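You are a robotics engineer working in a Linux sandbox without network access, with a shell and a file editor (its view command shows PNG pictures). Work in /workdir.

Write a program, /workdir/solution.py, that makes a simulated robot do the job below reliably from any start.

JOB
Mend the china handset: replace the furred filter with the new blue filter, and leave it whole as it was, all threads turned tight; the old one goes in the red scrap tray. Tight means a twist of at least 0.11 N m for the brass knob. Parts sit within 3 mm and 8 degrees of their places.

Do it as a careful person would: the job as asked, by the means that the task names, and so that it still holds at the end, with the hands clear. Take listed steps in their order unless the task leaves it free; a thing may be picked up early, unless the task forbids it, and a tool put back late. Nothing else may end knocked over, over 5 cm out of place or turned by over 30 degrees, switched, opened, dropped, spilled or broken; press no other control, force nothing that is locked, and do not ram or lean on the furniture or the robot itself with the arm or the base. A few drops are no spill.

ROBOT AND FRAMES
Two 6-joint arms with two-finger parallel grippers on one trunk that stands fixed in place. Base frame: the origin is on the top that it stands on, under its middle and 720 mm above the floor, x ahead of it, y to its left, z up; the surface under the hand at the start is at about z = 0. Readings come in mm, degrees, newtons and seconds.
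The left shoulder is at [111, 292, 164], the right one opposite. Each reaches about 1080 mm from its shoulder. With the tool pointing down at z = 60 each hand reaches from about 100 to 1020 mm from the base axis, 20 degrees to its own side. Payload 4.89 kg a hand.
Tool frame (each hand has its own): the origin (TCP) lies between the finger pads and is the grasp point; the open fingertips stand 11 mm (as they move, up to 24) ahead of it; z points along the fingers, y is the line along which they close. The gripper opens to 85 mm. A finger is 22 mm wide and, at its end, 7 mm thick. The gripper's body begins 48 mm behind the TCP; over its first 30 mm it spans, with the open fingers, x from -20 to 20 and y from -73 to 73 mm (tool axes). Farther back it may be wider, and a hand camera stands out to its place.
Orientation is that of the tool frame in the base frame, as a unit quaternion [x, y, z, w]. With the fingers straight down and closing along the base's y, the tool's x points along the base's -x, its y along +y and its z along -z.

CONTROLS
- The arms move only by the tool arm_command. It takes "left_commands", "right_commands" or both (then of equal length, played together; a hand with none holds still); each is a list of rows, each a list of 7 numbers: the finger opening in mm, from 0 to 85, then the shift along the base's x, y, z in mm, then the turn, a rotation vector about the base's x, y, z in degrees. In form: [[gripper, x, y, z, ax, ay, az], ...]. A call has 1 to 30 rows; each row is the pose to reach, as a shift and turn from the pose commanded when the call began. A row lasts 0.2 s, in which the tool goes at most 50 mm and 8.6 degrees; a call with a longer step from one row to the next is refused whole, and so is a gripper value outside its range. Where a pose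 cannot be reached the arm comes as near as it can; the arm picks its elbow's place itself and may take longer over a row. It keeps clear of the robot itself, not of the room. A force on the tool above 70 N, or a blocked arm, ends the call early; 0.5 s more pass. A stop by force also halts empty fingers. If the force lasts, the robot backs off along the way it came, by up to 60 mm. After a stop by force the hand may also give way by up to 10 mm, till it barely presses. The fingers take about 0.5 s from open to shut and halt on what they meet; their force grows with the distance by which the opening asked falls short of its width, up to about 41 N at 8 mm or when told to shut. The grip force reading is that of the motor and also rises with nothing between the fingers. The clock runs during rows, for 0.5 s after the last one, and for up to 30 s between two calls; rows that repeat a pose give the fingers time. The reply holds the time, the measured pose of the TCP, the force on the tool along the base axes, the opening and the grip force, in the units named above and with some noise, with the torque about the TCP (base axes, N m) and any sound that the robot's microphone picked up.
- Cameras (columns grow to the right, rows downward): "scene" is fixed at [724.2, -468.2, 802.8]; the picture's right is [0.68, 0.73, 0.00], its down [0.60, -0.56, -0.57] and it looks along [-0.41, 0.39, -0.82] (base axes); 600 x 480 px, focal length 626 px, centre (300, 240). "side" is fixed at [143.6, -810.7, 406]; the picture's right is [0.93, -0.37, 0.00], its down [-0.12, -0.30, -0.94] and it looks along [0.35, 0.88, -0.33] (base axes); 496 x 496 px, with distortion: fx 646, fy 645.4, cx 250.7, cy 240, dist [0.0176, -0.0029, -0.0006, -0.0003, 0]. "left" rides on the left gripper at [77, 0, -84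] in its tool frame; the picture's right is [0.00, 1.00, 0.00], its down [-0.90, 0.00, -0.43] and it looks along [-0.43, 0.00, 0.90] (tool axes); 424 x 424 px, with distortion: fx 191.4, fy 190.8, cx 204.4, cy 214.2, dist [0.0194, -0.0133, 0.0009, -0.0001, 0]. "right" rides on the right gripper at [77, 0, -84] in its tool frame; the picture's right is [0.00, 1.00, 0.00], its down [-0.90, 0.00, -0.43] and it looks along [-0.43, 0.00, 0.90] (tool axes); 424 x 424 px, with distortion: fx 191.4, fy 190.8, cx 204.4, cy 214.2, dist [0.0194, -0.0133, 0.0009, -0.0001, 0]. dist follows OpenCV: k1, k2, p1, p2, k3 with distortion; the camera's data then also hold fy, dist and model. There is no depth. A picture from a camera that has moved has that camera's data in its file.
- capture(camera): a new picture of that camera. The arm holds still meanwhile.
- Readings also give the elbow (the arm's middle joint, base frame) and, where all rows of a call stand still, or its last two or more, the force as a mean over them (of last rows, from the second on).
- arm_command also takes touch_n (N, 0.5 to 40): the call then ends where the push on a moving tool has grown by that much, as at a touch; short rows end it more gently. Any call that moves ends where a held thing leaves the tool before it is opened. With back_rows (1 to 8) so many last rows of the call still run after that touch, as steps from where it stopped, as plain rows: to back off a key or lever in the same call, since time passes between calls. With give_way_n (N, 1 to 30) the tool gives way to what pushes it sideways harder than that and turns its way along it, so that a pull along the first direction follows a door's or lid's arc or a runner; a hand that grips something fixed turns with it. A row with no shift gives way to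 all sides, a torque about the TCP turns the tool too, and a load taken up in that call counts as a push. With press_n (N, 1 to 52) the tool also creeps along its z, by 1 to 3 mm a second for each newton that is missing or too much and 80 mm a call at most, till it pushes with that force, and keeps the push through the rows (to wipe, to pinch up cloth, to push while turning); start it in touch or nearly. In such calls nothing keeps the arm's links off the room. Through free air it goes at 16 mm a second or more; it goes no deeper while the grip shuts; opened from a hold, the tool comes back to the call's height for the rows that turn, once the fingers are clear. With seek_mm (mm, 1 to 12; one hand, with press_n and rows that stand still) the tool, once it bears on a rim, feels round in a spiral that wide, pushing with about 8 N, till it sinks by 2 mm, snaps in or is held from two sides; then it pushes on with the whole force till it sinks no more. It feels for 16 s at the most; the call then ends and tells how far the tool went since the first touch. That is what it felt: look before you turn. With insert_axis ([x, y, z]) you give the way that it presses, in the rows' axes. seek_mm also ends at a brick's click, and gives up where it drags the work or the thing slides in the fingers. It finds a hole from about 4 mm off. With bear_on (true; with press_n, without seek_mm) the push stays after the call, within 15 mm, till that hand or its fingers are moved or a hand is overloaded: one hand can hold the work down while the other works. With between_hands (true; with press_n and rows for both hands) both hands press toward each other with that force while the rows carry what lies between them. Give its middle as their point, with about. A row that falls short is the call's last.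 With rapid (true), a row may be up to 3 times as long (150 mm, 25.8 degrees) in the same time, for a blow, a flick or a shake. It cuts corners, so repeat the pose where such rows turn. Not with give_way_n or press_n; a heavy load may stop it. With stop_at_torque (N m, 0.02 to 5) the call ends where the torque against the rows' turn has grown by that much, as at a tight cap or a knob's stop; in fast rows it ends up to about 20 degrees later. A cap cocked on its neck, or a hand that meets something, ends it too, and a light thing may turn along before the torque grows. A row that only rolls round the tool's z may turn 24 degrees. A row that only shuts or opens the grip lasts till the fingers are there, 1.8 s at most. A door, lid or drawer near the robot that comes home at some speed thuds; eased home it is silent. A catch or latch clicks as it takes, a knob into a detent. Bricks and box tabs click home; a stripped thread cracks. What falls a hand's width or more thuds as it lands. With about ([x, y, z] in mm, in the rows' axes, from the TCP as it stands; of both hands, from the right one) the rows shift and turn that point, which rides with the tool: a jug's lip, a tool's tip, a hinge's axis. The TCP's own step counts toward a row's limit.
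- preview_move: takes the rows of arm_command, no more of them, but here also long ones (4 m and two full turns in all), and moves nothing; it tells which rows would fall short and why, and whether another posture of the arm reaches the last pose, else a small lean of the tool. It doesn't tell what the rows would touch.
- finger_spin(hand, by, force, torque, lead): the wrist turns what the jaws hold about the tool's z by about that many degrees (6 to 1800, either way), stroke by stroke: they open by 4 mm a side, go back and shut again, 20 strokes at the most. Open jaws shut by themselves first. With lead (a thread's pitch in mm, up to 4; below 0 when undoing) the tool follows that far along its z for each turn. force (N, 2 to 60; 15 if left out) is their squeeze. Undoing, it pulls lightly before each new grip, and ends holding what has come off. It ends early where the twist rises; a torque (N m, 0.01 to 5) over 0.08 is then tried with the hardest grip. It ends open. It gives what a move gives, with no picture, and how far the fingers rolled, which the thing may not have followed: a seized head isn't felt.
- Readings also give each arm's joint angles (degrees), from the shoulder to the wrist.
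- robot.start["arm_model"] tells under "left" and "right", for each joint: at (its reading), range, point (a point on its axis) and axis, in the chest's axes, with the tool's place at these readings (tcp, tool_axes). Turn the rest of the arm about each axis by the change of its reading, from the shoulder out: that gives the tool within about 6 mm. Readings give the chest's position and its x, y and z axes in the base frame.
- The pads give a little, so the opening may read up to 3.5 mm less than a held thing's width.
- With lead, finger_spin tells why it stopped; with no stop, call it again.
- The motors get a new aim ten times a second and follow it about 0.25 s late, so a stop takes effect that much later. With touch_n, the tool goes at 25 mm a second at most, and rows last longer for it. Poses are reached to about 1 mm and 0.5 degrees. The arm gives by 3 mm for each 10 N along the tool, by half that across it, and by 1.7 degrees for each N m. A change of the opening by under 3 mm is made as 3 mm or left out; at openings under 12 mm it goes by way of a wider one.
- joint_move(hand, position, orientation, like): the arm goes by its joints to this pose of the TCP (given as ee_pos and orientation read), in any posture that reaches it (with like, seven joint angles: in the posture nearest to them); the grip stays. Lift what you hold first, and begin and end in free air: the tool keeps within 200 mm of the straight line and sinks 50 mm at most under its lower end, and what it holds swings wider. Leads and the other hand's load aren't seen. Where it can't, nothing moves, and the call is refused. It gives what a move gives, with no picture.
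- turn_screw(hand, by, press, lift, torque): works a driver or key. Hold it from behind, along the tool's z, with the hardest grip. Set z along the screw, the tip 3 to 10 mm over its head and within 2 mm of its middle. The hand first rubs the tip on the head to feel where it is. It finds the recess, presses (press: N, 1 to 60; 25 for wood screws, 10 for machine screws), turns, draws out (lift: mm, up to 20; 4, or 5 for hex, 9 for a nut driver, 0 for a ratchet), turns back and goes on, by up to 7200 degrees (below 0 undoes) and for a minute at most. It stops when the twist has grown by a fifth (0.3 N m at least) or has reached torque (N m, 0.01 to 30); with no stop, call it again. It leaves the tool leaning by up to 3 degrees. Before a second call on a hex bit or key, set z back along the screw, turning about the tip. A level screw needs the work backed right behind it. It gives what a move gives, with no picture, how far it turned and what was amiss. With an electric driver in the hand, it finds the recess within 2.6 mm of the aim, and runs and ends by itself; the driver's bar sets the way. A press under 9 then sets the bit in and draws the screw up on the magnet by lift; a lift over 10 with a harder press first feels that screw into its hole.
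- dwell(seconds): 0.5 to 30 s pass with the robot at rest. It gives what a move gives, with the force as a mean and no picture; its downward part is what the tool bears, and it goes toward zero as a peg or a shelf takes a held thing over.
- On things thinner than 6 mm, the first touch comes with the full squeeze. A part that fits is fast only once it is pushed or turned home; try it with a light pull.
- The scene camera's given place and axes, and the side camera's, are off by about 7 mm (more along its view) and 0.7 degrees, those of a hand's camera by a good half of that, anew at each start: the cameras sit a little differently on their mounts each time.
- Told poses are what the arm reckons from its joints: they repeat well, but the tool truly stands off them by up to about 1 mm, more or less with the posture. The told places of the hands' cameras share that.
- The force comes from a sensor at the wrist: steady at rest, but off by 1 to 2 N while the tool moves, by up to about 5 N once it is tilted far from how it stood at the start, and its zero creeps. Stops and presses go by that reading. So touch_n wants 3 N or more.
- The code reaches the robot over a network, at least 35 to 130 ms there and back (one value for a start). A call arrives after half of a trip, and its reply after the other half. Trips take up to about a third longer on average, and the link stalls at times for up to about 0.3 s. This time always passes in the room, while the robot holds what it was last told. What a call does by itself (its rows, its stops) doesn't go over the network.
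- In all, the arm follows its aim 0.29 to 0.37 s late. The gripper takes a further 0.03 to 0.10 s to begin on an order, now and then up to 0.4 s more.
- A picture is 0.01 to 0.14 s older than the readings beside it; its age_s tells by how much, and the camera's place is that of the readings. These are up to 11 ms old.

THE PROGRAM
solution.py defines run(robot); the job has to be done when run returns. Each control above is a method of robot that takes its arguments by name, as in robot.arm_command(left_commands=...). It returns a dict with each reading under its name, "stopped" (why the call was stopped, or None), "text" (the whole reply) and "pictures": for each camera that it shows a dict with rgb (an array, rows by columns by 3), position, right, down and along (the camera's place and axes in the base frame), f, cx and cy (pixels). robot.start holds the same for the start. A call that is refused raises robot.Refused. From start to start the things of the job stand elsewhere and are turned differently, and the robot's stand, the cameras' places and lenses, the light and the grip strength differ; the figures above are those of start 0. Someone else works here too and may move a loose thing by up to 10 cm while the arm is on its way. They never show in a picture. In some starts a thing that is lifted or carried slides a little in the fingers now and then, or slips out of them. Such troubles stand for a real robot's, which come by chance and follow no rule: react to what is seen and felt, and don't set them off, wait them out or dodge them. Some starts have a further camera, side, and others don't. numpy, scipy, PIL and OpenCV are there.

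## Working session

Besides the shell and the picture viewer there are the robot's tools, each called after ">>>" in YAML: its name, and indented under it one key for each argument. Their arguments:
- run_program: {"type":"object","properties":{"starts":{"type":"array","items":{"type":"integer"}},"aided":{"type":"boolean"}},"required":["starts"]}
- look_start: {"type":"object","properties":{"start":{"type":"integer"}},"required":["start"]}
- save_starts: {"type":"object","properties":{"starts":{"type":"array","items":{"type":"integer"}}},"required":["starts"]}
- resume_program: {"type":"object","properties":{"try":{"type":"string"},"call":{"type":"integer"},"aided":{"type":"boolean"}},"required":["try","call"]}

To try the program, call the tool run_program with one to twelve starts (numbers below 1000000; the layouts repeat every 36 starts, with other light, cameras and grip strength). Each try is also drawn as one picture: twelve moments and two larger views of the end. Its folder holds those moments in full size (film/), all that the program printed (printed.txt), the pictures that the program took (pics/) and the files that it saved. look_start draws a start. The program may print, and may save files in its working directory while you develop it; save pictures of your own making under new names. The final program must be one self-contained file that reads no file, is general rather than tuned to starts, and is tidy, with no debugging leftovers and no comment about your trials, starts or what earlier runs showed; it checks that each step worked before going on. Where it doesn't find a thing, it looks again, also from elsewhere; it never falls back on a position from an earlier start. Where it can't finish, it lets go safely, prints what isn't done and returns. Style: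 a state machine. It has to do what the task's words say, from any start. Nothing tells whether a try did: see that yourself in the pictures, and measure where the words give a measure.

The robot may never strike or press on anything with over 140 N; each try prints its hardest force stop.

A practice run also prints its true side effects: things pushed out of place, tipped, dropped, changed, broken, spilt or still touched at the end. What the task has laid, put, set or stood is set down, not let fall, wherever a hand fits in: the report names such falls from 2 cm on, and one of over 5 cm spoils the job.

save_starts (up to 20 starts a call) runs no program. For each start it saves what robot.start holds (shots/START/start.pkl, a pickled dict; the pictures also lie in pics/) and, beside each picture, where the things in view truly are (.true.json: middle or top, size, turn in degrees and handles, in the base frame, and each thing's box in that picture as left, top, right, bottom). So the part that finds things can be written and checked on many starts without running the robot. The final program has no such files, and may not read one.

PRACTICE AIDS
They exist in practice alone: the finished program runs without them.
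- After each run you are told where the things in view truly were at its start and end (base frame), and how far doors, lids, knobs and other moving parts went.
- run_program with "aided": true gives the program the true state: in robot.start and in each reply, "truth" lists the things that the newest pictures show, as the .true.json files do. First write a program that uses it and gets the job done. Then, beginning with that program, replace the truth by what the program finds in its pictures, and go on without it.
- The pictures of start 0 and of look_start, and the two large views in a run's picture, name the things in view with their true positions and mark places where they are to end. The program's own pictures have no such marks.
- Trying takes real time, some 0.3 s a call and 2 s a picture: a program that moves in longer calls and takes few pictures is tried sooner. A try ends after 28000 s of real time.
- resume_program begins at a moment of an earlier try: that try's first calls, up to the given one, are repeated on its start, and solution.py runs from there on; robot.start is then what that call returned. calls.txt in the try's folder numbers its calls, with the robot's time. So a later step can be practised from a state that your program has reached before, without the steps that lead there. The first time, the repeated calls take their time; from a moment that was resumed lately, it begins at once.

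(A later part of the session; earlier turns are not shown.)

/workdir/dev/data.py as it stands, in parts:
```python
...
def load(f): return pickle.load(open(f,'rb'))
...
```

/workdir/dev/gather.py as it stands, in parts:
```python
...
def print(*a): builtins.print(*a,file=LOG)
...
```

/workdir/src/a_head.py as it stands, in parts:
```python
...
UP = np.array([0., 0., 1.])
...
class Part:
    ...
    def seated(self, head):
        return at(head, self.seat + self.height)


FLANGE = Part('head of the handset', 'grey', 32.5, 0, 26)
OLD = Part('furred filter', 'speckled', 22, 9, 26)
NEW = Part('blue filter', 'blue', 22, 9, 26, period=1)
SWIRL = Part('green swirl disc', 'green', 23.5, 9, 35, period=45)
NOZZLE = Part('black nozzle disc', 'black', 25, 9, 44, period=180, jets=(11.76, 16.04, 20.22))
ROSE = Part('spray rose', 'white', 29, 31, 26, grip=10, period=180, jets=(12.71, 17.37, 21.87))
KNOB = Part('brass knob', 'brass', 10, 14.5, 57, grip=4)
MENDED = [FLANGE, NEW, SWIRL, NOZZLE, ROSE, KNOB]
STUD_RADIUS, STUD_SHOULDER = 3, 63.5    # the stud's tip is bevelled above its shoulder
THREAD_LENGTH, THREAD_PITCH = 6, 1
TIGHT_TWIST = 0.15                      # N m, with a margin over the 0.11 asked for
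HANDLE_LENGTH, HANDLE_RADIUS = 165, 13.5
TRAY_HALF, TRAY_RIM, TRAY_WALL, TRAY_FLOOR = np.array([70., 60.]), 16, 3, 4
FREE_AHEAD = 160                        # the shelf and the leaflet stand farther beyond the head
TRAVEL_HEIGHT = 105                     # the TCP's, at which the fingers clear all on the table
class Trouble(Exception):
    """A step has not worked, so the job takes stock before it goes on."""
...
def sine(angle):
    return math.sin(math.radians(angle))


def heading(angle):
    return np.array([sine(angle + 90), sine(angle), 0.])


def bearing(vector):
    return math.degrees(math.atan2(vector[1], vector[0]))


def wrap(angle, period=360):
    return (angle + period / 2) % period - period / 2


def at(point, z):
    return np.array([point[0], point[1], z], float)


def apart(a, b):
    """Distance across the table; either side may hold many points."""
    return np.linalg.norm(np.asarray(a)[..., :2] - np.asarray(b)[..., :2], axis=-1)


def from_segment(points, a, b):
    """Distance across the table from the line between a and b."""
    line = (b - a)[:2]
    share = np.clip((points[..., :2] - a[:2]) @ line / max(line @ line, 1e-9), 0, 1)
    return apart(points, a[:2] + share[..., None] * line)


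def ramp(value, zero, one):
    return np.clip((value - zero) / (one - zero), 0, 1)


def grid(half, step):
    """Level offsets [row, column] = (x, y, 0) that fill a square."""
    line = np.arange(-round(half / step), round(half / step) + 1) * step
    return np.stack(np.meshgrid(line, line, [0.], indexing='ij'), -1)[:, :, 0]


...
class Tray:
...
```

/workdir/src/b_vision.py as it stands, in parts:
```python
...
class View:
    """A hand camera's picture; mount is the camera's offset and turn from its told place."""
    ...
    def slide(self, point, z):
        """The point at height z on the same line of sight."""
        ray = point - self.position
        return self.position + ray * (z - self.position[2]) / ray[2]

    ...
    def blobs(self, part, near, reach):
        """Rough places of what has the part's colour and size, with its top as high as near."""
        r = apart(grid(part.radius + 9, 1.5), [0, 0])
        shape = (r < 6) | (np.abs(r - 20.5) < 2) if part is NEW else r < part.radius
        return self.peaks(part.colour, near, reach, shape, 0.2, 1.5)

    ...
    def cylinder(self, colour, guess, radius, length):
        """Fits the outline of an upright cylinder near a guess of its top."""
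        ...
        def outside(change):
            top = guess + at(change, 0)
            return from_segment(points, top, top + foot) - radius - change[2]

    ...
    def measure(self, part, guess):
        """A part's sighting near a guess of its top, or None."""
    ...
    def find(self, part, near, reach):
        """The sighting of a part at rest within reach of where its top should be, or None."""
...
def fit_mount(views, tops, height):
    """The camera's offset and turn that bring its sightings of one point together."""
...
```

```bash
cd /workdir && cat > src/c_motion.py <<'E'
# ---------------------------------------------------------------- moving

DOWN = Rotation.from_quat([0, 1, 0, 0])
WRIST = 262               # from the TCP back to the wrist
WRIST_CIRCLE = 262        # the wrist cannot come nearer to its arm's base
FINGER_HALF_WIDTH = 11


def attitude(yaw=0., lean=0., toward=None):
    """The tool's yaw and lean as one vector; the wrist leans toward a bearing, or else along the yaw."""
    return np.array([yaw, *lean * heading((yaw if toward is None else toward) + 90)[:2]])


def rotation(att):
    lean = Rotation.from_rotvec([*att[1:], 0], degrees=True)
    return lean * Rotation.from_euler('z', att[0], degrees=True) * DOWN


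def tool_axis(att):
    return rotation(att).apply(UP)


def tips_ahead(opening):
    """How far the fingertips stand ahead of the TCP; their links swing them out as they shut."""
    return math.sqrt(57.5 ** 2 - (opening / 2 - 5.5) ** 2) - 33


class Arm:
    """One arm, with the pose that it was last told, its camera and what it carries."""

    def __init__(self, robot, side, tray, rest):
        self.robot, self.side, self.tray, self.rest = robot, side, tray, np.array(rest, float)
        self.base = at(robot.start['arm_model'][side]['point'][0], 0)
        self.mount = np.zeros(6)
        self.load, self.hold = None, np.zeros(3)
        self.read(robot.start)
        self.settle()
        self.opening = 85.

    def read(self, reply):
        self.pos, quaternion, self.width, self.squeeze, torque, self.joints = (
            np.array(reply[f'{self.side}_{name}']) for name in
            ('ee_pos', 'orientation', 'gripper_width', 'grasp_force', 'torque', 'joint angles'))
        self.rot, self.twist = Rotation.from_quat(quaternion), torque[2]
        self.stopped = reply.get('stopped')

    def settle(self):
        """Takes the measured pose as the told one, as the robot does after a stop."""
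        lean = Rotation.align_vectors([-self.rot.apply(UP)], [UP])[0]
        yaw = (lean.inv() * self.rot * DOWN.inv()).as_rotvec(degrees=True)[2]
        wound = (self.joints[6] - self.joints[0]) * np.sign(self.base[1])
        self.aim = self.pos.copy()
        self.att = np.array([wound + wrap(yaw - wound), *lean.as_rotvec(degrees=True)[:2]])

    def look(self):
        return View(self.robot.capture(camera=self.side)['pictures'][self.side], self.mount)

    def grips(self, radius):
        return self.squeeze > 10 and abs(self.width - 2 * radius + 2) < 5

    def row(self, pos, att):
        turn = (rotation(att) * rotation(self.att).inv()).as_rotvec(degrees=True)
        return [float(value) for value in (self.opening, *(pos - self.aim), *turn)]

    def can_reach(self, att, *points):
        rows = [self.row(point, att) for point in points]
        return 'fall short' not in self.robot.preview_move(**{self.side + '_commands': rows})['text']

    def move(self, *points, att=None, step=45., pause=1, **guards):
        """Goes through points, turning on the first leg; tells whether it got to the last."""
        att = self.att if att is None else att
        path, pos, now = [], self.aim, self.att
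        for point in points:
            count = max(1, math.ceil(np.linalg.norm(point - pos) / step), math.ceil(np.linalg.norm(att - now) / 8))
            path += zip(np.linspace(pos, point, count + 1)[1:], np.linspace(now, att, count + 1)[1:])
            pos, now = point, att
        for first in range(0, len(path), 20):
            rows = [self.row(*pose) for pose in path[first:first + 20]]
            pos, now = path[first + len(rows) - 1]
            self.read(self.robot.arm_command(**{self.side + '_commands': rows + rows[-1:] * pause}, **guards))
            arrived = not self.stopped and np.linalg.norm(self.pos - pos) < 3
            if arrived:
                self.aim, self.att = pos + 0.2 * (self.pos - pos), now
            else:
                self.settle()
            if self.load and not self.grips(self.load.radius):
                raise Trouble(f'the {self.load.name} has slipped out of the fingers')
            if not arrived:
                return False
        return True

    def go(self, *points, **how):
        if not self.move(*points, **how):
            raise Trouble(f'the {self.side} hand did not get through: {self.stopped or "out of reach"}')

    def fingers(self, opening):
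        self.opening = opening
        self.move(self.aim, pause=2)

    def rise(self, z=TRAVEL_HEIGHT):
        if self.aim[2] < z - 2:
            self.go(at(self.aim, z))

    def travel(self, point, att, opening=85.):
        """Takes the empty hand over everything to a point at or above the travel height."""
        self.rise()
        self.opening = opening
        self.go(point, att=att)

    def withdraw(self):
        if np.linalg.norm(self.aim - self.rest) > 5:
            self.travel(self.rest, attitude())

    def spin(self, **how):
        """Turns a screwed part stroke by stroke, and tells how far."""
        reply = self.robot.finger_spin(hand=self.side, **how)
        self.read(reply)
        self.settle()
        self.opening = 0. if self.squeeze > 10 else min(85., self.width)
        return abs(reply.get('fingers rolled') or 0)

    def take(self, part, foot):
        """Notes that the fingers hold a part, with the middle of its underside at foot."""
        self.load, self.hold = part, rotation(self.att).inv().apply(foot - self.pos)

    @property
    def foot(self):
        return self.aim + rotation(self.att).apply(self.hold)

    def bring(self, *feet, att=None, **how):
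        """Moves so that the underside of the load goes through these points."""
        att = self.att if att is None else att
        return self.move(*np.array(feet) - rotation(att).apply(self.hold), att=att, **how)


# ---------------------------------------------------------------- planning

@dataclass(frozen=True)
class Grip:
    yaw: float = 0.
    lean: float = 0.      # about the line along which the fingers close
    offset: float = 0.    # of the fingers from the part's middle, along the yaw
    gap: float = 6.5      # between each open finger and the part

    @property
    def att(self):
        return attitude(self.yaw, self.lean)

    def tcp(self, part, top):
        """Where the tool stands for this grip on a part, with its lowest corner just off the ground."""
        tips = top + self.offset * heading(self.yaw)
        tips[2] += part.grip - part.height + FINGER_HALF_WIDTH * sine(self.lean)
        return tips - tool_axis(self.att) * tips_ahead(2 * part.radius)

    def fingers(self, part, place, height):
        """Points under as much of the open fingers as stands below a height."""
        along = np.linspace(-FINGER_HALF_WIDTH, FINGER_HALF_WIDTH + height * sine(self.lean), 8) + self.offset
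        across = part.radius + self.gap + np.linspace(0, 7.5 + 0.55 * max(0, height - 18), 5)
        across = np.concatenate([across, -across])
        return place + along[:, None, None] * heading(self.yaw) + across[:, None] * heading(self.yaw + 90)


class Bench:
    """What is known of the things on the table, and the room that they leave."""

    def __init__(self):
        self.head, self.bearing = np.array([250., 40., 0.]), None
        self.far = 350        # the x that no wrist may pass
        self.stack = [FLANGE, OLD, SWIRL, NOZZLE, ROSE, KNOB]
        self.askew = None     # a part of the stack that has to come off again
        self.spins = {}       # how the parts were turned against the handle
        self.loose = {}       # the top of each part that lies about
        self.trays = {}

    @property
    def marker(self):
        """The uppermost part that shows well where the head is."""
        return [part for part in self.stack if part not in (OLD, KNOB)][-1]

    @property
    def scrapped(self):
        return OLD in self.loose and self.trays['red'].outside(self.loose[OLD]) < -20

    def floor(self, point):
        return TRAY_FLOOR if any(tray.outside(point) < 0 for tray in self.trays.values()) else 0

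    def resting(self, part, point):
        return at(point, self.floor(point) + part.height)

    def may_lie(self, part, point):
        """Whether a place is in the working area and is not where another part is known to be."""
        beside_leaflet = point[1] < self.head[1] - 90
        others = [(top, other.radius) for other, top in self.loose.items() if other is not part]
        if part not in self.stack:
            others.append((self.head, FLANGE.radius))
        return (60 < point[0] < self.far + (0 if beside_leaflet else 130)
                and all(apart(point, top) > radius + part.radius / 2 for top, radius in others))

    def viewpoint(self, arm, point):
        """The nearest place where the upright hand may stand."""
        beside_base = math.sqrt(max(0, (WRIST_CIRCLE + 5) ** 2 - (point[1] - arm.base[1]) ** 2))
        return np.array([max(min(point[0], self.far), arm.base[0] + beside_base, 180), *point[1:]])

    def allows(self, arm, place, grip):
        """Whether the arm can stand so, with its wrist clear of the shelf and not wound up."""
        wrist = place + grip.offset * heading(grip.yaw) - WRIST * tool_axis(grip.att)
        out = apart(wrist, arm.base)
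        if out < WRIST_CIRCLE or wrist[0] > self.far + 10:
            return False
        shoulder_turn = math.degrees(math.asin(134 / out)) * np.sign(arm.base[1])
        return abs(grip.yaw - bearing(wrist - arm.base) - shoulder_turn) < 165

    def distance(self, part, shape):
        """From all but the part to a shape, which gives its points below a height."""
        handle_end = self.head + HANDLE_LENGTH * heading(self.bearing)
        gaps = [apart(shape(KNOB.seat), self.head) - FLANGE.radius,
                from_segment(shape(2 * HANDLE_RADIUS), self.head, handle_end) - HANDLE_RADIUS]
        gaps += [np.abs(tray.outside(shape(TRAY_RIM - TRAY_FLOOR)) + TRAY_WALL / 2) - TRAY_WALL / 2
                 for tray in self.trays.values()]
        gaps += [apart(shape(max(top[2], part.height)), top) - other.radius
                 for other, top in self.loose.items() if other is not part]
        return min(map(np.min, gaps))

    def room(self, part, place, grip):
        return min(grip.gap, self.distance(part, lambda height: grip.fingers(part, place, height)))

    def grips(self, arm, part, failed):
        """A grip on a loose part for each yaw, best first: roomy, upright, central and unlike the failed."""
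        top = self.loose[part]

        def merit(grip):
            room = self.room(part, top, grip)
            unheld = (FINGER_HALF_WIDTH + grip.offset) * sine(grip.lean)
            return (2 * min(room, 3.5) + 0.2 * room - 0.5 * unheld - 0.05 * grip.lean - 0.15 * abs(grip.offset)
                    - 0.005 * abs(grip.yaw) - 4 * sum(abs(grip.yaw - other.yaw) < 20 for other in failed))

        best = []
        for yaw in range(-175, 180, 5):
            choices = []
            for offset in np.array([0, -0.22, 0.22, -0.45, 0.45, -0.64, 0.64]) * min(part.radius, 22):
                leans = (lean for lean in range(0, 33, 4) if self.allows(arm, top, Grip(yaw, lean, offset)))
                lean = next(leans, None)
                if lean is not None:
                    choices += [Grip(yaw, lean, offset, gap) for gap in (6.5, 3.5, 2)]
            best += sorted(choices, key=merit)[-1:]
        return sorted(best, key=merit, reverse=True)

    def free_spot(self, arm, part, grip, shunned=()):
        """The nearest place beside the head to set a part down with this grip and grip it squarely again."""
        spots = self.head + grid(240, 10).reshape(-1, 3)
        spots = spots[(apart(spots, self.head) > 85) & (spots[:, 1] > self.head[1] - 25) & (spots[:, 0] > 190)]
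        for spot in spots[np.argsort(apart(spots, self.head), kind='stable')]:
            if (not self.floor(spot) and all(apart(spot, other) > 50 for other in shunned)
                    and self.distance(part, lambda _: spot) > part.radius + 16
                    and all(self.allows(arm, spot, way) and self.room(part, spot, way) >= way.gap
                            for way in (grip, Grip()))):
                return spot
        raise Trouble(f'there is no room to set the {part.name} down')


E
cat > src/d_job.py <<'E'
# ---------------------------------------------------------------- handling

# From where to look for a thing: the TCP's shift from it, the TCP's height, and the range to search.
VIEWPOINTS = (((60, 0), 200, 150), ((40, 100), 240, 250), ((40, -100), 240, 250),
              ((-20, 200), 320, 450), ((-20, -200), 320, 450))
# Where to feel for the stud round the place at which it was seen.
PROBES = [radius * heading(angle) for radius, step in ((0, 360), (1.2, 60), (2.3, 30))
          for angle in range(0, 360, step)]


class Hands:
    """Looking for things and handling them; each skill raises Trouble unless it has worked."""

    def __init__(self, robot):
        self.left = Arm(robot, 'left', tray='white', rest=(350, 420, 300))
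        self.right = Arm(robot, 'right', tray='red', rest=(340, -340, 300))
        self.bench = Bench()
        self.steadying = False    # the right hand is at the handle
        self.astray = {}          # parts that have left a hand, with that hand and the place

    def view_from(self, arm, point):
        if not self.steadying:
            (self.right if arm is self.left else self.left).withdraw()
        arm.travel(self.bench.viewpoint(arm, point), attitude())
        return arm.look()

    def views_around(self, arm, near):
        for shift, height, reach in VIEWPOINTS:
            yield self.view_from(arm, at(near[:2] + shift, height)), reach

    def sight(self, arm, part, top, reach=15):
        return self.view_from(arm, at(top, TRAVEL_HEIGHT)).find(part, top, reach)

    def search(self, arm, part, near):
        """Looks for a part ever farther from where it was, and checks each match from close by."""
        bench = self.bench
        for view, reach in self.views_around(arm, near):
            for blob in [blob for blob in view.blobs(part, near, reach) if bench.may_lie(part, blob.top)][:2]:
                top = blob.top if part in bench.stack else bench.resting(part, blob.top)
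                seen = self.sight(arm, part, view.slide(blob.top, top[2]), 25)
                if seen:
                    return seen
        raise Trouble(f'the {part.name} was not found')

    def find_tray(self, arm):
        """Finds the tray on the arm's side, and measures it from right above."""
        known = self.bench.trays.get(arm.tray)
        near = known.centre if known else at((self.bench.head + arm.rest) / 2, 0)
        for view, reach in self.views_around(arm, near):
            tray = view.tray(arm.tray, near, reach)
            if tray and apart(tray.centre, view.position) > 40:
                tray = next(self.views_around(arm, tray.centre))[0].tray(arm.tray, tray.centre, 40)
            if tray:
                self.bench.trays[arm.tray] = tray
                return tray
        raise Trouble(f'the {arm.tray} tray was not found')

    def find_head(self, arm):
        marker = self.bench.marker
        top = marker.seated(self.bench.head)
        seen = self.sight(arm, marker, top) or self.search(arm, marker, top)
        self.bench.head = at(seen.top, 0)
        return seen

    def watch_head(self):
        """Checks on the handset from where the left hand stands, and gives the picture."""
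        bench, view = self.bench, self.left.look()
        seen = view.find(bench.marker, bench.marker.seated(bench.head), 15)
        if not seen:
            raise Trouble('the handset is not where it was')
        bench.head = at(seen.top, 0)
        if not self.steadying:
            handle = view.handle(bench.head)
            bench.bearing = bench.bearing if handle is None else handle
        if bench.bearing is None:
            raise Trouble('the handle was not found')
        return view

    def calibrate(self, arm):
        """Finds how a hand's camera sits on its mount, from four views of the rose."""
        views, tops = [], []
        self.find_head(arm)
        top = ROSE.seated(self.bench.head)
        for yaw, shift, height in ((0, 60, 220), (-90, 20, 105), (0, 0, 105), (90, 20, 105)):
            arm.travel(at(top + shift * heading(yaw), height), attitude(yaw))
            views.append(arm.look())
            seen = views[-1].find(ROSE, top, 30)
            if not seen:
                raise Trouble('the rose was lost from view')
            tops.append(seen.top)
        arm.mount, self.bench.head = fit_mount(views, tops, top[2])

    def grasp(self, arm, part, top, grip=Grip()):
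        """Comes down on a part from above and shuts the fingers; tells whether they have it."""
        tcp = grip.tcp(part, top)
        arm.opening = 2 * (part.radius + grip.gap)
        arm.go(tcp + (part.height + 8) * UP, att=grip.att)
        arm.move(tcp, step=8, touch_n=6)
        if arm.pos[2] < tcp[2] + 2:
            arm.fingers(0)
        if arm.grips(part.radius):
            return True
        arm.fingers(2 * (part.radius + grip.gap))
        arm.rise()
        return False

    def take_off(self, arm):
        """Grips the uppermost disc on the stud."""
        bench, part = self.bench, self.bench.stack[-1]
        seen = self.find_head(arm)
        bench.spins.setdefault(part, seen.spin - bench.bearing)
        top = seen.top if part is bench.askew else part.seated(bench.head)
        if not self.grasp(arm, part, top):
            raise Trouble(f'the fingers have missed the {part.name}')
        arm.take(bench.stack.pop(), top - part.height * UP)

    def pick_up(self, arm, part):
        """Grips a loose part; tells whether squarely enough to fit it."""
        bench, failed = self.bench, []
        for _ in range(5):
            top = bench.loose[part]
            arm.travel(bench.viewpoint(arm, at(top, TRAVEL_HEIGHT)), attitude())
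            reachable = (grip for grip in bench.grips(arm, part, failed)[:20] if arm.can_reach(
                grip.att, at(grip.tcp(part, top), TRAVEL_HEIGHT), grip.tcp(part, top)))
            grip = next(reachable, None)
            if not grip:
                raise Trouble(f'the {part.name} is out of reach')
            near = top - 55 * tool_axis(grip.att) + grip.offset * heading(grip.yaw)
            arm.travel(at(near, TRAVEL_HEIGHT), grip.att, 2 * (part.radius + 10))
            arm.move(near, step=20)
            seen = arm.look().find(part, bench.resting(part, top), 20)
            if not seen or apart(seen.top, top) > 5:
                bench.loose[part] = self.search(arm, part, bench.resting(part, top)).top
                self.find_tray(arm)
            elif self.grasp(arm, part, seen.top, grip):
                arm.take(part, seen.top - part.height * UP)
                del bench.loose[part]
                return seen.level and not grip.lean and not grip.offset
            else:
                failed.append(grip)
        raise Trouble(f'the {part.name} could not be picked up')

    def carry(self, arm, place, att):
        """Takes the load over to a place, no higher than what lies below it needs."""
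        def above(point):
            return at(point, 42 + 32 * ramp(apart(point, self.bench.head), 135, 95))

        way = np.linspace(arm.foot, place, 2 + int(apart(arm.foot, place) / 35))
        if not (arm.bring(above(way[0]), step=10) and arm.bring(*map(above, way), att=att)):
            raise Trouble(f'the {arm.load.name} did not get through: {arm.stopped or "out of reach"}')

    def lower(self, arm, place, att):
        """Carries the load to a place and lowers it to a touch; tells whether that is on the ground."""
        ground = self.bench.floor(place) + arm.load.radius * sine(np.hypot(*att[1:]))
        self.carry(arm, place, att)
        if arm.bring(at(place, ground + 8), step=5, touch_n=6):
            arm.bring(at(place, -6), step=2.5, touch_n=4)
        return arm.foot[2] < ground + 5

    def let_go(self, arm):
        self.astray[arm.load] = arm, arm.foot
        opening, arm.load = 2 * (arm.load.radius + Grip.gap), None
        arm.fingers(opening)

    def park(self, arm):
        """Sets the load down on the table; on another spot if it meets something at the first."""
        lean = np.hypot(*arm.att[1:])
        grip = Grip(arm.att[0], lean) if lean > 3 else Grip()
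        aside = arm.hold[0] * abs(sine(90 + lean)) + arm.hold[2] * sine(lean)
        grip = Grip(grip.yaw, grip.lean, aside)
        spot = self.bench.free_spot(arm, arm.load, grip)
        if not self.lower(arm, spot, grip.att):
            self.lower(arm, self.bench.free_spot(arm, arm.load, grip, [spot]), grip.att)
        self.let_go(arm)

    def take_stock(self):
        """Finds out where the parts that have left the hands have come to rest."""
        bench = self.bench
        for part, (arm, near) in list(self.astray.items()):
            seen = apart(near, bench.head) < 50 and self.sight(arm, part, part.seated(bench.head), 8)
            if seen:
                bench.stack.append(part)
                bench.askew = bench.askew if seen.level else part
            else:
                top = bench.resting(part, near)
                bench.loose[part] = (self.sight(arm, part, top) or self.search(arm, part, top)).top
            del self.astray[part]

    def aim_at_stud(self):
        """Measures the load and the stud in one picture; gives the stud's place and the attitude to fit with."""
        bench, arm, part = self.bench, self.left, self.left.load
        view = self.watch_head()
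        held = view.measure(part, arm.foot + part.height * UP)
        if not held or held.tilt > 5 or (part is KNOB and apart(held.top, arm.foot) > 1.5):
            raise Trouble(f'the {part.name} has shifted in the fingers')
        arm.take(part, held.top - part.height * UP)
        stud = view.cylinder('brass', at(bench.head, STUD_SHOULDER), STUD_RADIUS, 6)
        if part in (NEW, SWIRL, NOZZLE) and stud.score > 0.6 and apart(stud.top, bench.head) < 2:
            bench.head = at((stud.top + bench.head) / 2, 0)
        turn = wrap(bench.spins[part] + bench.bearing - held.spin, part.period) if part in bench.spins else 0
        return bench.head, attitude(turn)

    def slip_on(self, stud, att):
        """Lowers the load over the stud, feeling round for its hole wherever it lands on the tip."""
        arm, part = self.left, self.left.load
        home, play = (part.seat + THREAD_LENGTH, 1.5) if part is KNOB else (part.seat, 3)
        for probe in PROBES:
            arm.bring(at(stud + probe, arm.foot[2]), att=att, step=15)
            arm.bring(at(stud + probe, home - 3), step=1.5 if part is KNOB else 3, touch_n=5)
            if arm.foot[2] < home + play:
                return
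            arm.bring(arm.foot + 6 * UP)
        raise Trouble(f'the {part.name} does not go over the stud')

    def steady_handle(self):
        """The right hand takes the handle, leaning away from the left one, whose camera watches."""
        bench, arm = self.bench, self.right
        self.watch_head()
        head, along = bench.head, bench.bearing
        for outward in (0, 8, 15, 22):
            att = attitude(wrap(along + 180), 15, along) + attitude(0, outward, along + 90)
            axis = tool_axis(att)
            lowest = rotation(att).apply([[x, y, 0] for x in (-11, 11) for y in (-26, 26)])[:, 2].min()
            past_middle = min(6, (HANDLE_RADIUS + lowest - 1) / -axis[2])
            tcp = at(head + 132 * heading(along), HANDLE_RADIUS)
            tcp += axis * (past_middle - tips_ahead(2 * HANDLE_RADIUS))
            if arm.can_reach(att, tcp - 80 * axis, tcp + 8 * axis):
                break
        else:
            raise Trouble('the handle is out of reach')
        self.steadying = True
        arm.travel(tcp - 80 * axis, att, 38)
        self.watch_head()
        if apart(bench.head, head) > 4:
            raise Trouble('the handset has been moved')
        arm.go(tcp, step=20, touch_n=8)
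        arm.fingers(0)
        if not arm.grips(HANDLE_RADIUS):
            raise Trouble('the fingers have missed the handle')

    def release_handle(self):
        if self.steadying:
            self.right.fingers(40)
            self.right.go(self.right.aim - 90 * tool_axis(self.right.att))
            self.steadying = False

    def grasp_knob(self):
        self.find_head(self.left)
        self.steady_handle()
        self.watch_head()
        if not self.grasp(self.left, KNOB, KNOB.seated(self.bench.head)):
            raise Trouble('the fingers have missed the knob')

    def knob_resists(self):
        """Turns the knob on in small steps; tells whether it bears the twist that counts as tight."""
        arm, twists = self.left, [0]
        arm.opening = 34
        arm.go(at(arm.aim, Grip().tcp(KNOB, KNOB.seated(arm.aim))[2]), att=attitude(30), pause=4)
        zero = arm.twist
        arm.fingers(0)
        while arm.grips(KNOB.radius) and len(twists) < 20 and min(twists[-2:]) < TIGHT_TWIST:
            arm.move(arm.aim, att=arm.att - attitude(4), pause=3)
            twists.append(arm.twist - zero)
        arm.fingers(34)
        return min(twists[-2:]) >= TIGHT_TWIST

    def free_hands(self):
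        """Sets down what is still held, and opens the fingers."""
        for arm in (self.left, self.right):
            if arm.load and arm.grips(arm.load.radius):
                self.park(arm)
            elif arm.load:
                self.let_go(arm)
        if self.left.squeeze > 10:
            self.left.fingers(min(85., self.left.width + 2 * Grip.gap))
        self.left.rise()
        self.release_handle()
        self.right.rise()


# ---------------------------------------------------------------- the job

class Job(Hands):
    """The states of the job; after each, what is known of the bench decides on the next."""

    def __init__(self, robot):
        super().__init__(robot)
        self.surveyed = self.tight = self.inspected = False
        self.turned = 0       # how far the knob has been run down its thread

    def next_state(self):
        bench, stack = self.bench, self.bench.stack
        if not self.surveyed:
            return self.survey
        if stack != MENDED[:len(stack)] or stack[-1] is bench.askew:
            return {KNOB: self.unscrew, OLD: self.scrap}.get(stack[-1], self.strip)
        if not bench.scrapped:
            return self.scrap
        if stack != MENDED:
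            return self.fit
        if not self.tight:
            return self.tighten
        return None if self.inspected else self.inspect

    def survey(self):
        bench = self.bench
        for arm in (self.left, self.right):
            arm.rise(340)
            arm.withdraw()
        bench.head = at(self.search(self.left, ROSE, ROSE.seated(bench.head)).top, 0)
        bench.far = bench.head[0] + FREE_AHEAD
        for arm in (self.right, self.left):
            self.calibrate(arm)
            self.find_tray(arm)
        bench.loose[NEW] = self.search(self.left, NEW, bench.resting(NEW, bench.trays['white'].centre)).top
        self.find_head(self.left)
        self.watch_head()
        self.surveyed = True

    def unscrew(self):
        arm = self.left
        self.grasp_knob()
        for _ in range(6):
            arm.spin(by=-1800, force=30, lead=-THREAD_PITCH)
            if arm.stopped:
                break
        if not (arm.stopped and arm.grips(KNOB.radius) and arm.move(arm.aim + 6 * UP, step=3, touch_n=8)):
            raise Trouble('the knob has not come off')
        tips = arm.pos + tool_axis(arm.att) * tips_ahead(2 * KNOB.radius)
        arm.take(self.bench.stack.pop(), tips - KNOB.grip * UP)
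        self.park(arm)
        self.release_handle()
        self.take_stock()

    def strip(self):
        self.take_off(self.left)
        self.park(self.left)
        self.take_stock()

    def scrap(self):
        arm = self.right
        centre = self.find_tray(arm).centre
        if OLD in self.bench.stack:
            self.take_off(arm)
        else:
            self.pick_up(arm, OLD)
        outward = bearing(centre - arm.base)
        lacking = max(0, WRIST_CIRCLE + 5 - apart(centre, arm.base))
        shift = min(lacking, 20)
        lean = math.degrees(math.asin((lacking - shift) / WRIST))
        if not self.lower(arm, centre + shift * heading(outward), attitude(outward if lacking else 0, lean)):
            raise Trouble('something is in the way in the scrap tray')
        self.let_go(arm)
        self.take_stock()
        self.find_tray(arm)

    def fit(self):
        bench, arm = self.bench, self.left
        part, bench.askew = MENDED[len(bench.stack)], None
        self.find_head(arm)
        if not self.pick_up(arm, part):
            self.park(arm)
            return self.take_stock()
        self.carry(arm, bench.head + [20 if part is KNOB else 35, 0, 0], attitude())
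        if part is KNOB:
            self.steady_handle()
        self.slip_on(*self.aim_at_stud())
        if part is KNOB:
            bench.stack.append(KNOB)
            arm.load, self.turned = None, 0
        else:
            self.let_go(arm)
            self.take_stock()

    def tighten(self):
        arm = self.left
        if not arm.grips(KNOB.radius):
            self.grasp_knob()
        lowest = Grip().tcp(KNOB, KNOB.seated(arm.aim))[2]
        for _ in range(8):
            self.turned += arm.spin(by=720, force=25, lead=THREAD_PITCH, torque=0.2)
            if arm.stopped and self.knob_resists():
                self.tight = self.turned > 360 * (THREAD_LENGTH / THREAD_PITCH - 1)
                break
            arm.rise(lowest + 1)
        if not self.tight:
            self.bench.askew = KNOB
            raise Trouble('the knob has not run home on its thread')

    def inspect(self):
        self.free_hands()
        self.find_head(self.left)
        self.astray[self.bench.stack.pop()] = self.left, self.bench.head
        self.astray[OLD] = self.right, self.bench.loose.pop(OLD)
        self.take_stock()
        self.find_tray(self.right)
        self.right.withdraw()
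        self.tight = KNOB in self.bench.stack
        self.inspected = self.tight and self.bench.scrapped

    def recover(self):
        self.free_hands()
        if self.surveyed:
            if KNOB in self.bench.stack:
                self.astray[self.bench.stack.pop()] = self.left, self.bench.head
            self.take_stock()
            self.find_head(self.left)
            self.watch_head()

    def not_done(self):
        steps = {'scrapping the furred filter': self.bench.scrapped,
                 **{f'fitting the {part.name}': part in self.bench.stack for part in MENDED},
                 'tightening the knob': self.tight, 'the last check': self.inspected}
        return [step for step, done in steps.items() if not done]


def run(robot):
    job, tries = Job(robot), Counter()
    state = job.next_state()
    while state:
        stage = state.__name__, len(job.bench.stack)
        tries[stage] += 1
        if tries[stage] > 6:
            with suppress(Trouble, robot.Refused):
                job.free_hands()
            print('Not done:', ', '.join(job.not_done()))
            return
        try:
            state()
            state = job.next_state()
        except (Trouble, robot.Refused) as trouble:
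            print(f'{state.__name__}: {trouble}')
            state = job.recover
    print('The handset is mended, and the furred filter lies in the scrap tray.')
E
cat src/a_head.py src/b_vision.py src/c_motion.py src/d_job.py > /tmp/sol.py && python3 -m pyflakes /tmp/sol.py 2>/dev/null; python3 -c "
import sys; sys.path.insert(0,'/tmp'); import sol; print(len(open('/tmp/sol.py').read().splitlines()))"; grep -h '^   !' runs/015*/log.txt | cut -c1-90 | sed -E 's/row [0-9]+/row N/' | sort | uniq -c | sort -rn | head
```

```text
1043
      7    ! left stopped in row N (left hand): the force on the tool changed by as much as w [333
      6    ! right stopped in row N (right hand): the force on the tool changed by as much as  [ 2
      6    ! left stopped in row N (left hand): the force on the tool changed by as much as  [248
      6    ! left stopped in row N (left hand): the force on the tool changed by as much as  [194
      5    ! left stopped in row N (left hand): the force on the tool changed by as much as w [403
      5    ! left stopped in row N (left hand): the force on the tool changed by as much as  [297
      4    ! right stopped in row N (right hand): the force on the tool changed by as much as  [ 3
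      4    ! left stopped in row N (left hand): the torque grew by the amount asked; the comm [193
      4    ! left stopped in row N (left hand): the force on the tool changed by as much as w [383
      4    ! left stopped in row N (left hand): the force on the tool changed by as much as  [298
```

```bash
cd /workdir && python3 - <<'E'
def sub(p,a,b,n=1):
    s=open(p).read(); assert s.count(a)>=1,(p,a); open(p,'w').write(s.replace(a,b))
def cut(p,a,z,b):
    s=open(p).read(); i=s.index(a); j=s.index(z,i); open(p,'w').write(s[:i]+b+s[j:])
c,d='src/c_motion.py','src/d_job.py'
sub(c,"        self.load, self.hold = None, np.zeros(3)\n","        self.load, self.grip, self.hold = None, Grip(), np.zeros(3)\n")
cut(c,"    def move(self","        for first in range",'''    def blend(self, att, count):
        """Attitudes in even steps from the present one to att, if there is one."""
        return np.linspace(self.att, self.att if att is None else att, count + 1)[1:]

    def move(self, *points, att=None, step=45., pause=1, **guards):
        """Goes through points, turning on the way; tells whether it got to the last."""
        path, pos, now = [], self.aim, self.att
        for point, then in zip(points, self.blend(att, len(points))):
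            count = math.ceil(max(1, np.linalg.norm(point - pos) / step, np.linalg.norm(then - now) / 7.5))
            path += zip(np.linspace(pos, point, count + 1)[1:], np.linspace(now, then, count + 1)[1:])
            pos, now = point, then
''')
cut(c,"        att = self.att if att is None else att\n        return self.move(*np.array","\n\n\n# ----",'''        holds = [rotation(then).apply(self.hold) for then in self.blend(att, len(feet))]
        return self.move(*np.subtract(feet, holds), att=att, **how)''')
sub(d,"        arm.opening = 2 * (part.radius + grip.gap)\n","        arm.grip, arm.opening = grip, 2 * (part.radius + grip.gap)\n")
cut(d,"        lean = np.hypot(*arm.att[1:])\n        grip = Grip(arm","        spot = self.bench.free_spot","        grip = Grip(arm.grip.yaw if arm.grip.lean else 0, arm.grip.lean, arm.grip.offset)\n")
sub(d,"2 + int(apart(arm.foot, place) / 35))\n","2 + int(apart(arm.foot, place) / 35))\n")
sub(d,"arm.bring(*map(above, way), att=att)","arm.bring(*map(above, way[1:]), att=att)")
cut(d,"        if self.steadying:\n            self.right.fingers(40)","    def grasp_knob",'''        arm = self.right
        if self.steadying:
            arm.fingers(40)
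            arm.move(arm.aim - max(0, TRAVEL_HEIGHT - arm.aim[2]) * tool_axis(arm.att))
            self.steadying = False

''')
sub(d,"""            if not seen or apart(seen.top, top) > 5:
                bench.loose[part] = self.search(arm, part, bench.resting(part, top)).top
                self.find_tray(arm)
""","""            if not seen:
                bench.loose[part] = self.search(arm, part, bench.resting(part, top)).top
                self.find_tray(arm)
            elif apart(seen.top, top) > grip.gap / 2:
                bench.loose[part] = seen.top
""")
sub(d,"        for _ in range(5):\n            top = bench.loose","        for _ in range(6):\n            top = bench.loose")
sub(d,"""        self.tight = KNOB in self.bench.stack
        self.inspected = self.tight and self.bench.scrapped
""","""        self.inspected = self.bench.stack == MENDED and self.bench.scrapped
""")
sub(d,"arm.load, self.turned = None, 0","arm.load, self.turned, self.tight = None, 0, False")
sub(d,"        self.find_head(arm)\n        if not self.pick_up(arm, part):","        self.right.withdraw()\n        if not self.pick_up(arm, part):")
sub(d,"apart(held.top, arm.foot) > 1.5","apart(held.top, arm.foot) > 2")
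sub(d,"        lowest = Grip().tcp(KNOB, KNOB.seated(arm.aim))[2]\n","")
sub(d,"            arm.rise(lowest + 1)\n","            arm.go(Grip().tcp(KNOB, KNOB.seated(arm.aim)))\n")
sub(d,"arm.go(at(arm.aim, Grip().tcp(KNOB, KNOB.seated(arm.aim))[2]), att","arm.go(Grip().tcp(KNOB, KNOB.seated(arm.aim)), att")
E
cat > dev/build.sh <<'E'
cd /workdir; cat src/a_head.py src/b_vision.py src/c_motion.py src/d_job.py > dev/sol.py
E
sh dev/build.sh; cd dev; cat > t15.py <<'E'
from sol import *
import json,glob,pickle,time
np.set_printoptions(suppress=True,precision=0,linewidth=170)
class A: pass
arm=A(); arm.base=np.array([60.,420,0])
for n in range(36):
    T={}
    for f in glob.glob(f'/workdir/shots/{n}/pics/*.true.json'):
        for t in json.load(open(f))['things']: T[t['name']]=t
    s=pickle.load(open(f'/workdir/shots/{n}/start.pkl','rb'))
    assert np.allclose(s['chest axes'],np.eye(3),atol=.01) and np.allclose(s['arm_model']['right']['point'][0],[60,-420,0],atol=1),s['chest axes']
    try: H=np.array(T['spray rose']['centre']); W=T['white spares tray']; F=np.array(T['blue filter']['centre']); Rd=T['scrap']
    except KeyError as e: print(n,'missing',e); continue
    b=Bench(); b.head=at(H,0); b.bearing=-90; b.far=H[0]+FREE_AHEAD; b.trays={'white':Tray(at(W['centre'],4),W['yaw']),'red':Tray(np.array(Rd['top']),Rd['yaw'])}
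    b.loose[NEW]=b.resting(NEW,F); out=[]; t0=time.time()
    for p in(KNOB,ROSE,NOZZLE,SWIRL):
        sp=b.free_spot(arm,p,Grip()); b.loose[p]=at(sp,p.height); out.append((sp-b.head)[:2])
    t1=time.time(); g=b.grips(arm,NEW,[])[0]; t2=time.time()
    re=''
    if g.lean or g.offset:
        F0=b.loose.pop(NEW); re=(b.free_spot(arm,NEW,Grip(g.yaw if g.lean else 0,g.lean,g.offset))-b.head)[:2]; b.loose[NEW]=F0
    print(n,H[:2],'W',(np.array(W['centre'])-H)[:2],'R',(np.array(Rd['top'])-H)[:2],'F',(F-W['centre'])[:2],*out,f'y{g.yaw} l{g.lean} o{g.offset:.0f} g{g.gap} room {b.room(NEW,b.loose[NEW],g):.1f}',re,f'{t1-t0:.1f} {t2-t1:.1f}')
E
python3 t15.py
```

```text
0 [298. 142.] W [  5. 210.] R [   7. -318.] F [-15.  45.] [-80.  30.] [80. 30.] [-50.  80.] [130. -20.] y-80 l20 o0 g3.5 room 3.4 [-100.  -20.] 0.0 0.4
1 [298.  42.] W [ 57. 231.] R [  34. -316.] F [-10.  38.] [-80.  30.] [80. 30.] [-50.  80.] [ 20. 100.] y80 l0 o0 g6.5 room 5.0  0.0 0.5
2 missing 'white spares tray'
3 [248.  -8.] W [ 59. 198.] R [  20. -388.] F [-112.   39.] [-30.  80.] [80. 30.] [130. -20.] [-50. 140.] y-15 l8 o0 g6.5 room 6.5 [-40. 210.] 0.0 0.4
4 [198. -58.] W [ 57. 193.] R [  50. -375.] F [-109.   22.] [30. 80.] [80. 30.] [130. -20.] [130.  80.] y0 l0 o0 g6.5 room 6.5  0.0 0.4
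5 [298.  42.] W [ 43. 189.] R [  37. -354.] F [-33.  -3.] [-80.  30.] [80. 30.] [-50.  80.] [130. -20.] y0 l0 o0 g6.5 room 6.5  0.0 0.4
6 [298.  42.] W [ 22. 220.] R [  26. -310.] F [ 10. -32.] [-80.  30.] [80. 30.] [-50.  80.] [ 20. 100.] y-55 l0 o0 g6.5 room 6.5  0.0 0.4
7 missing 'white spares tray'
8 [298.  42.] W [ 15. 255.] R [  56. -354.] F [-24.  -8.] [-80.  30.] [80. 30.] [-50.  80.] [ 20. 100.] y0 l0 o0 g6.5 room 6.5  0.0 0.4
9 [298.  42.] W [ 48. 180.] R [  -6. -364.] F [ 1. 44.] [-80.  30.] [80. 30.] [-50.  80.] [130. -20.] y-75 l0 o0 g6.5 room 6.5  0.0 0.5
10 [198. -58.] W [ -7. 230.] R [  -6. -311.] F [  0. -17.] [30. 80.] [80. 30.] [130. -20.] [ 60. 120.] y0 l0 o0 g6.5 room 6.5  0.0 0.4
11 [248.  -8.] W [ 52. 266.] R [  57. -343.] F [-13. -47.] [-30.  80.] [80. 30.] [ 20. 100.] [130. -20.] y75 l0 o5 g3.5 room 3.4 [ 90. 110.] 0.0 0.5
12 [298.  42.] W [ 15. 230.] R [  59. -346.] F [-28. -16.] [-80.  30.] [80. 30.] [-50.  80.] [ 20. 100.] y5 l0 o0 g6.5 room 6.5  0.0 0.5
13 missing 'white spares tray'
14 [298.  42.] W [ 23. 170.] R [  36. -381.] F [-31.  44.] [-80.  30.] [80. 30.] [-80.  90.] [130. -20.] y0 l0 o0 g6.5 room 1.8  0.0 0.4
15 [298.  42.] W [ 43. 195.] R [  57. -398.] F [-3. -9.] [-80.  30.] [80. 30.] [-50.  80.] [130. -20.] y0 l0 o0 g6.5 room 6.5  0.0 0.5
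16 missing 'white spares tray'
17 missing 'white spares tray'
18 [298.  42.] W [ 50. 242.] R [   7. -386.] F [ -8. -19.] [-80.  30.] [80. 30.] [-50.  80.] [ 20. 100.] y0 l0 o0 g6.5 room 6.5  0.0 0.5
19 [248.  -8.] W [ 59. 237.] R [  33. -311.] F [-118.  -70.] [-30.  80.] [80. 30.] [ 20. 100.] [130. -20.] y0 l0 o0 g6.5 room 6.5  0.0 0.4
20 missing 'white spares tray'
21 [198. -58.] W [  2. 170.] R [  37. -351.] F [ 6. 42.] [80. 30.] [110. -20.] [110.  80.] [160.  30.] y-70 l0 o0 g6.5 room 6.5  0.0 0.4
22 [298.  42.] W [ 59. 164.] R [ -11. -319.] F [-106.   76.] [-80.  30.] [80. 30.] [-50.  80.] [130. -20.] y0 l8 o0 g6.5 room 6.5 [-40. 150.] 0.0 0.4
23 [198. -58.] W [ 59. 249.] R [  11. -386.] F [-109.  -43.] [30. 80.] [80. 30.] [  0. 130.] [130. -20.] y0 l0 o0 g6.5 room 6.5  0.0 0.4
24 [198. -58.] W [ 60. 216.] R [  26. -323.] F [-36.  -6.] [30. 80.] [80. 30.] [130. -20.] [  0. 120.] y25 l0 o0 g6.5 room 6.5  0.0 0.4
25 missing 'white spares tray'
26 [298.  42.] W [ 19. 241.] R [  11. -310.] F [-10.  36.] [-80.  30.] [80. 30.] [-50.  80.] [ 20. 100.] y-65 l0 o0 g6.5 room 6.5  0.0 0.4
27 [298.  42.] W [  3. 222.] R [ -14. -400.] F [21. 28.] [-80.  30.] [80. 30.] [-50.  80.] [ 60. 110.] y40 l0 o0 g6.5 room 6.5  0.0 0.5
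28 missing 'white spares tray'
29 missing 'white spares tray'
30 [198. -58.] W [ 46. 253.] R [  22. -331.] F [-29.  11.] [30. 80.] [80. 30.] [  0. 130.] [130. -20.] y-15 l0 o0 g6.5 room 6.5  0.0 0.4
31 [298.  42.] W [  0. 183.] R [  15. -329.] F [ 3. 12.] [-80.  30.] [80. 30.] [-70.  90.] [130. -20.] y0 l0 o0 g6.5 room 6.5  0.0 0.5
32 missing 'white spares tray'
33 [198. -58.] W [ 58. 242.] R [   2. -340.] F [-18. -37.] [30. 80.] [80. 30.] [  0. 130.] [130. -20.] y45 l0 o0 g6.5 room 6.5  0.0 0.4
34 [198. -58.] W [ 52. 205.] R [  44. -378.] F [-8. 41.] [30. 80.] [80. 30.] [130. -20.] [130.  80.] y-70 l0 o0 g6.5 room 6.5  0.0 0.4
35 [298.  42.] W [ 52. 201.] R [  58. -354.] F [  3. -30.] [-80.  30.] [80. 30.] [-50.  80.] [130. -20.] y30 l0 o0 g6.5 room 6.5  0.0 0.5
```

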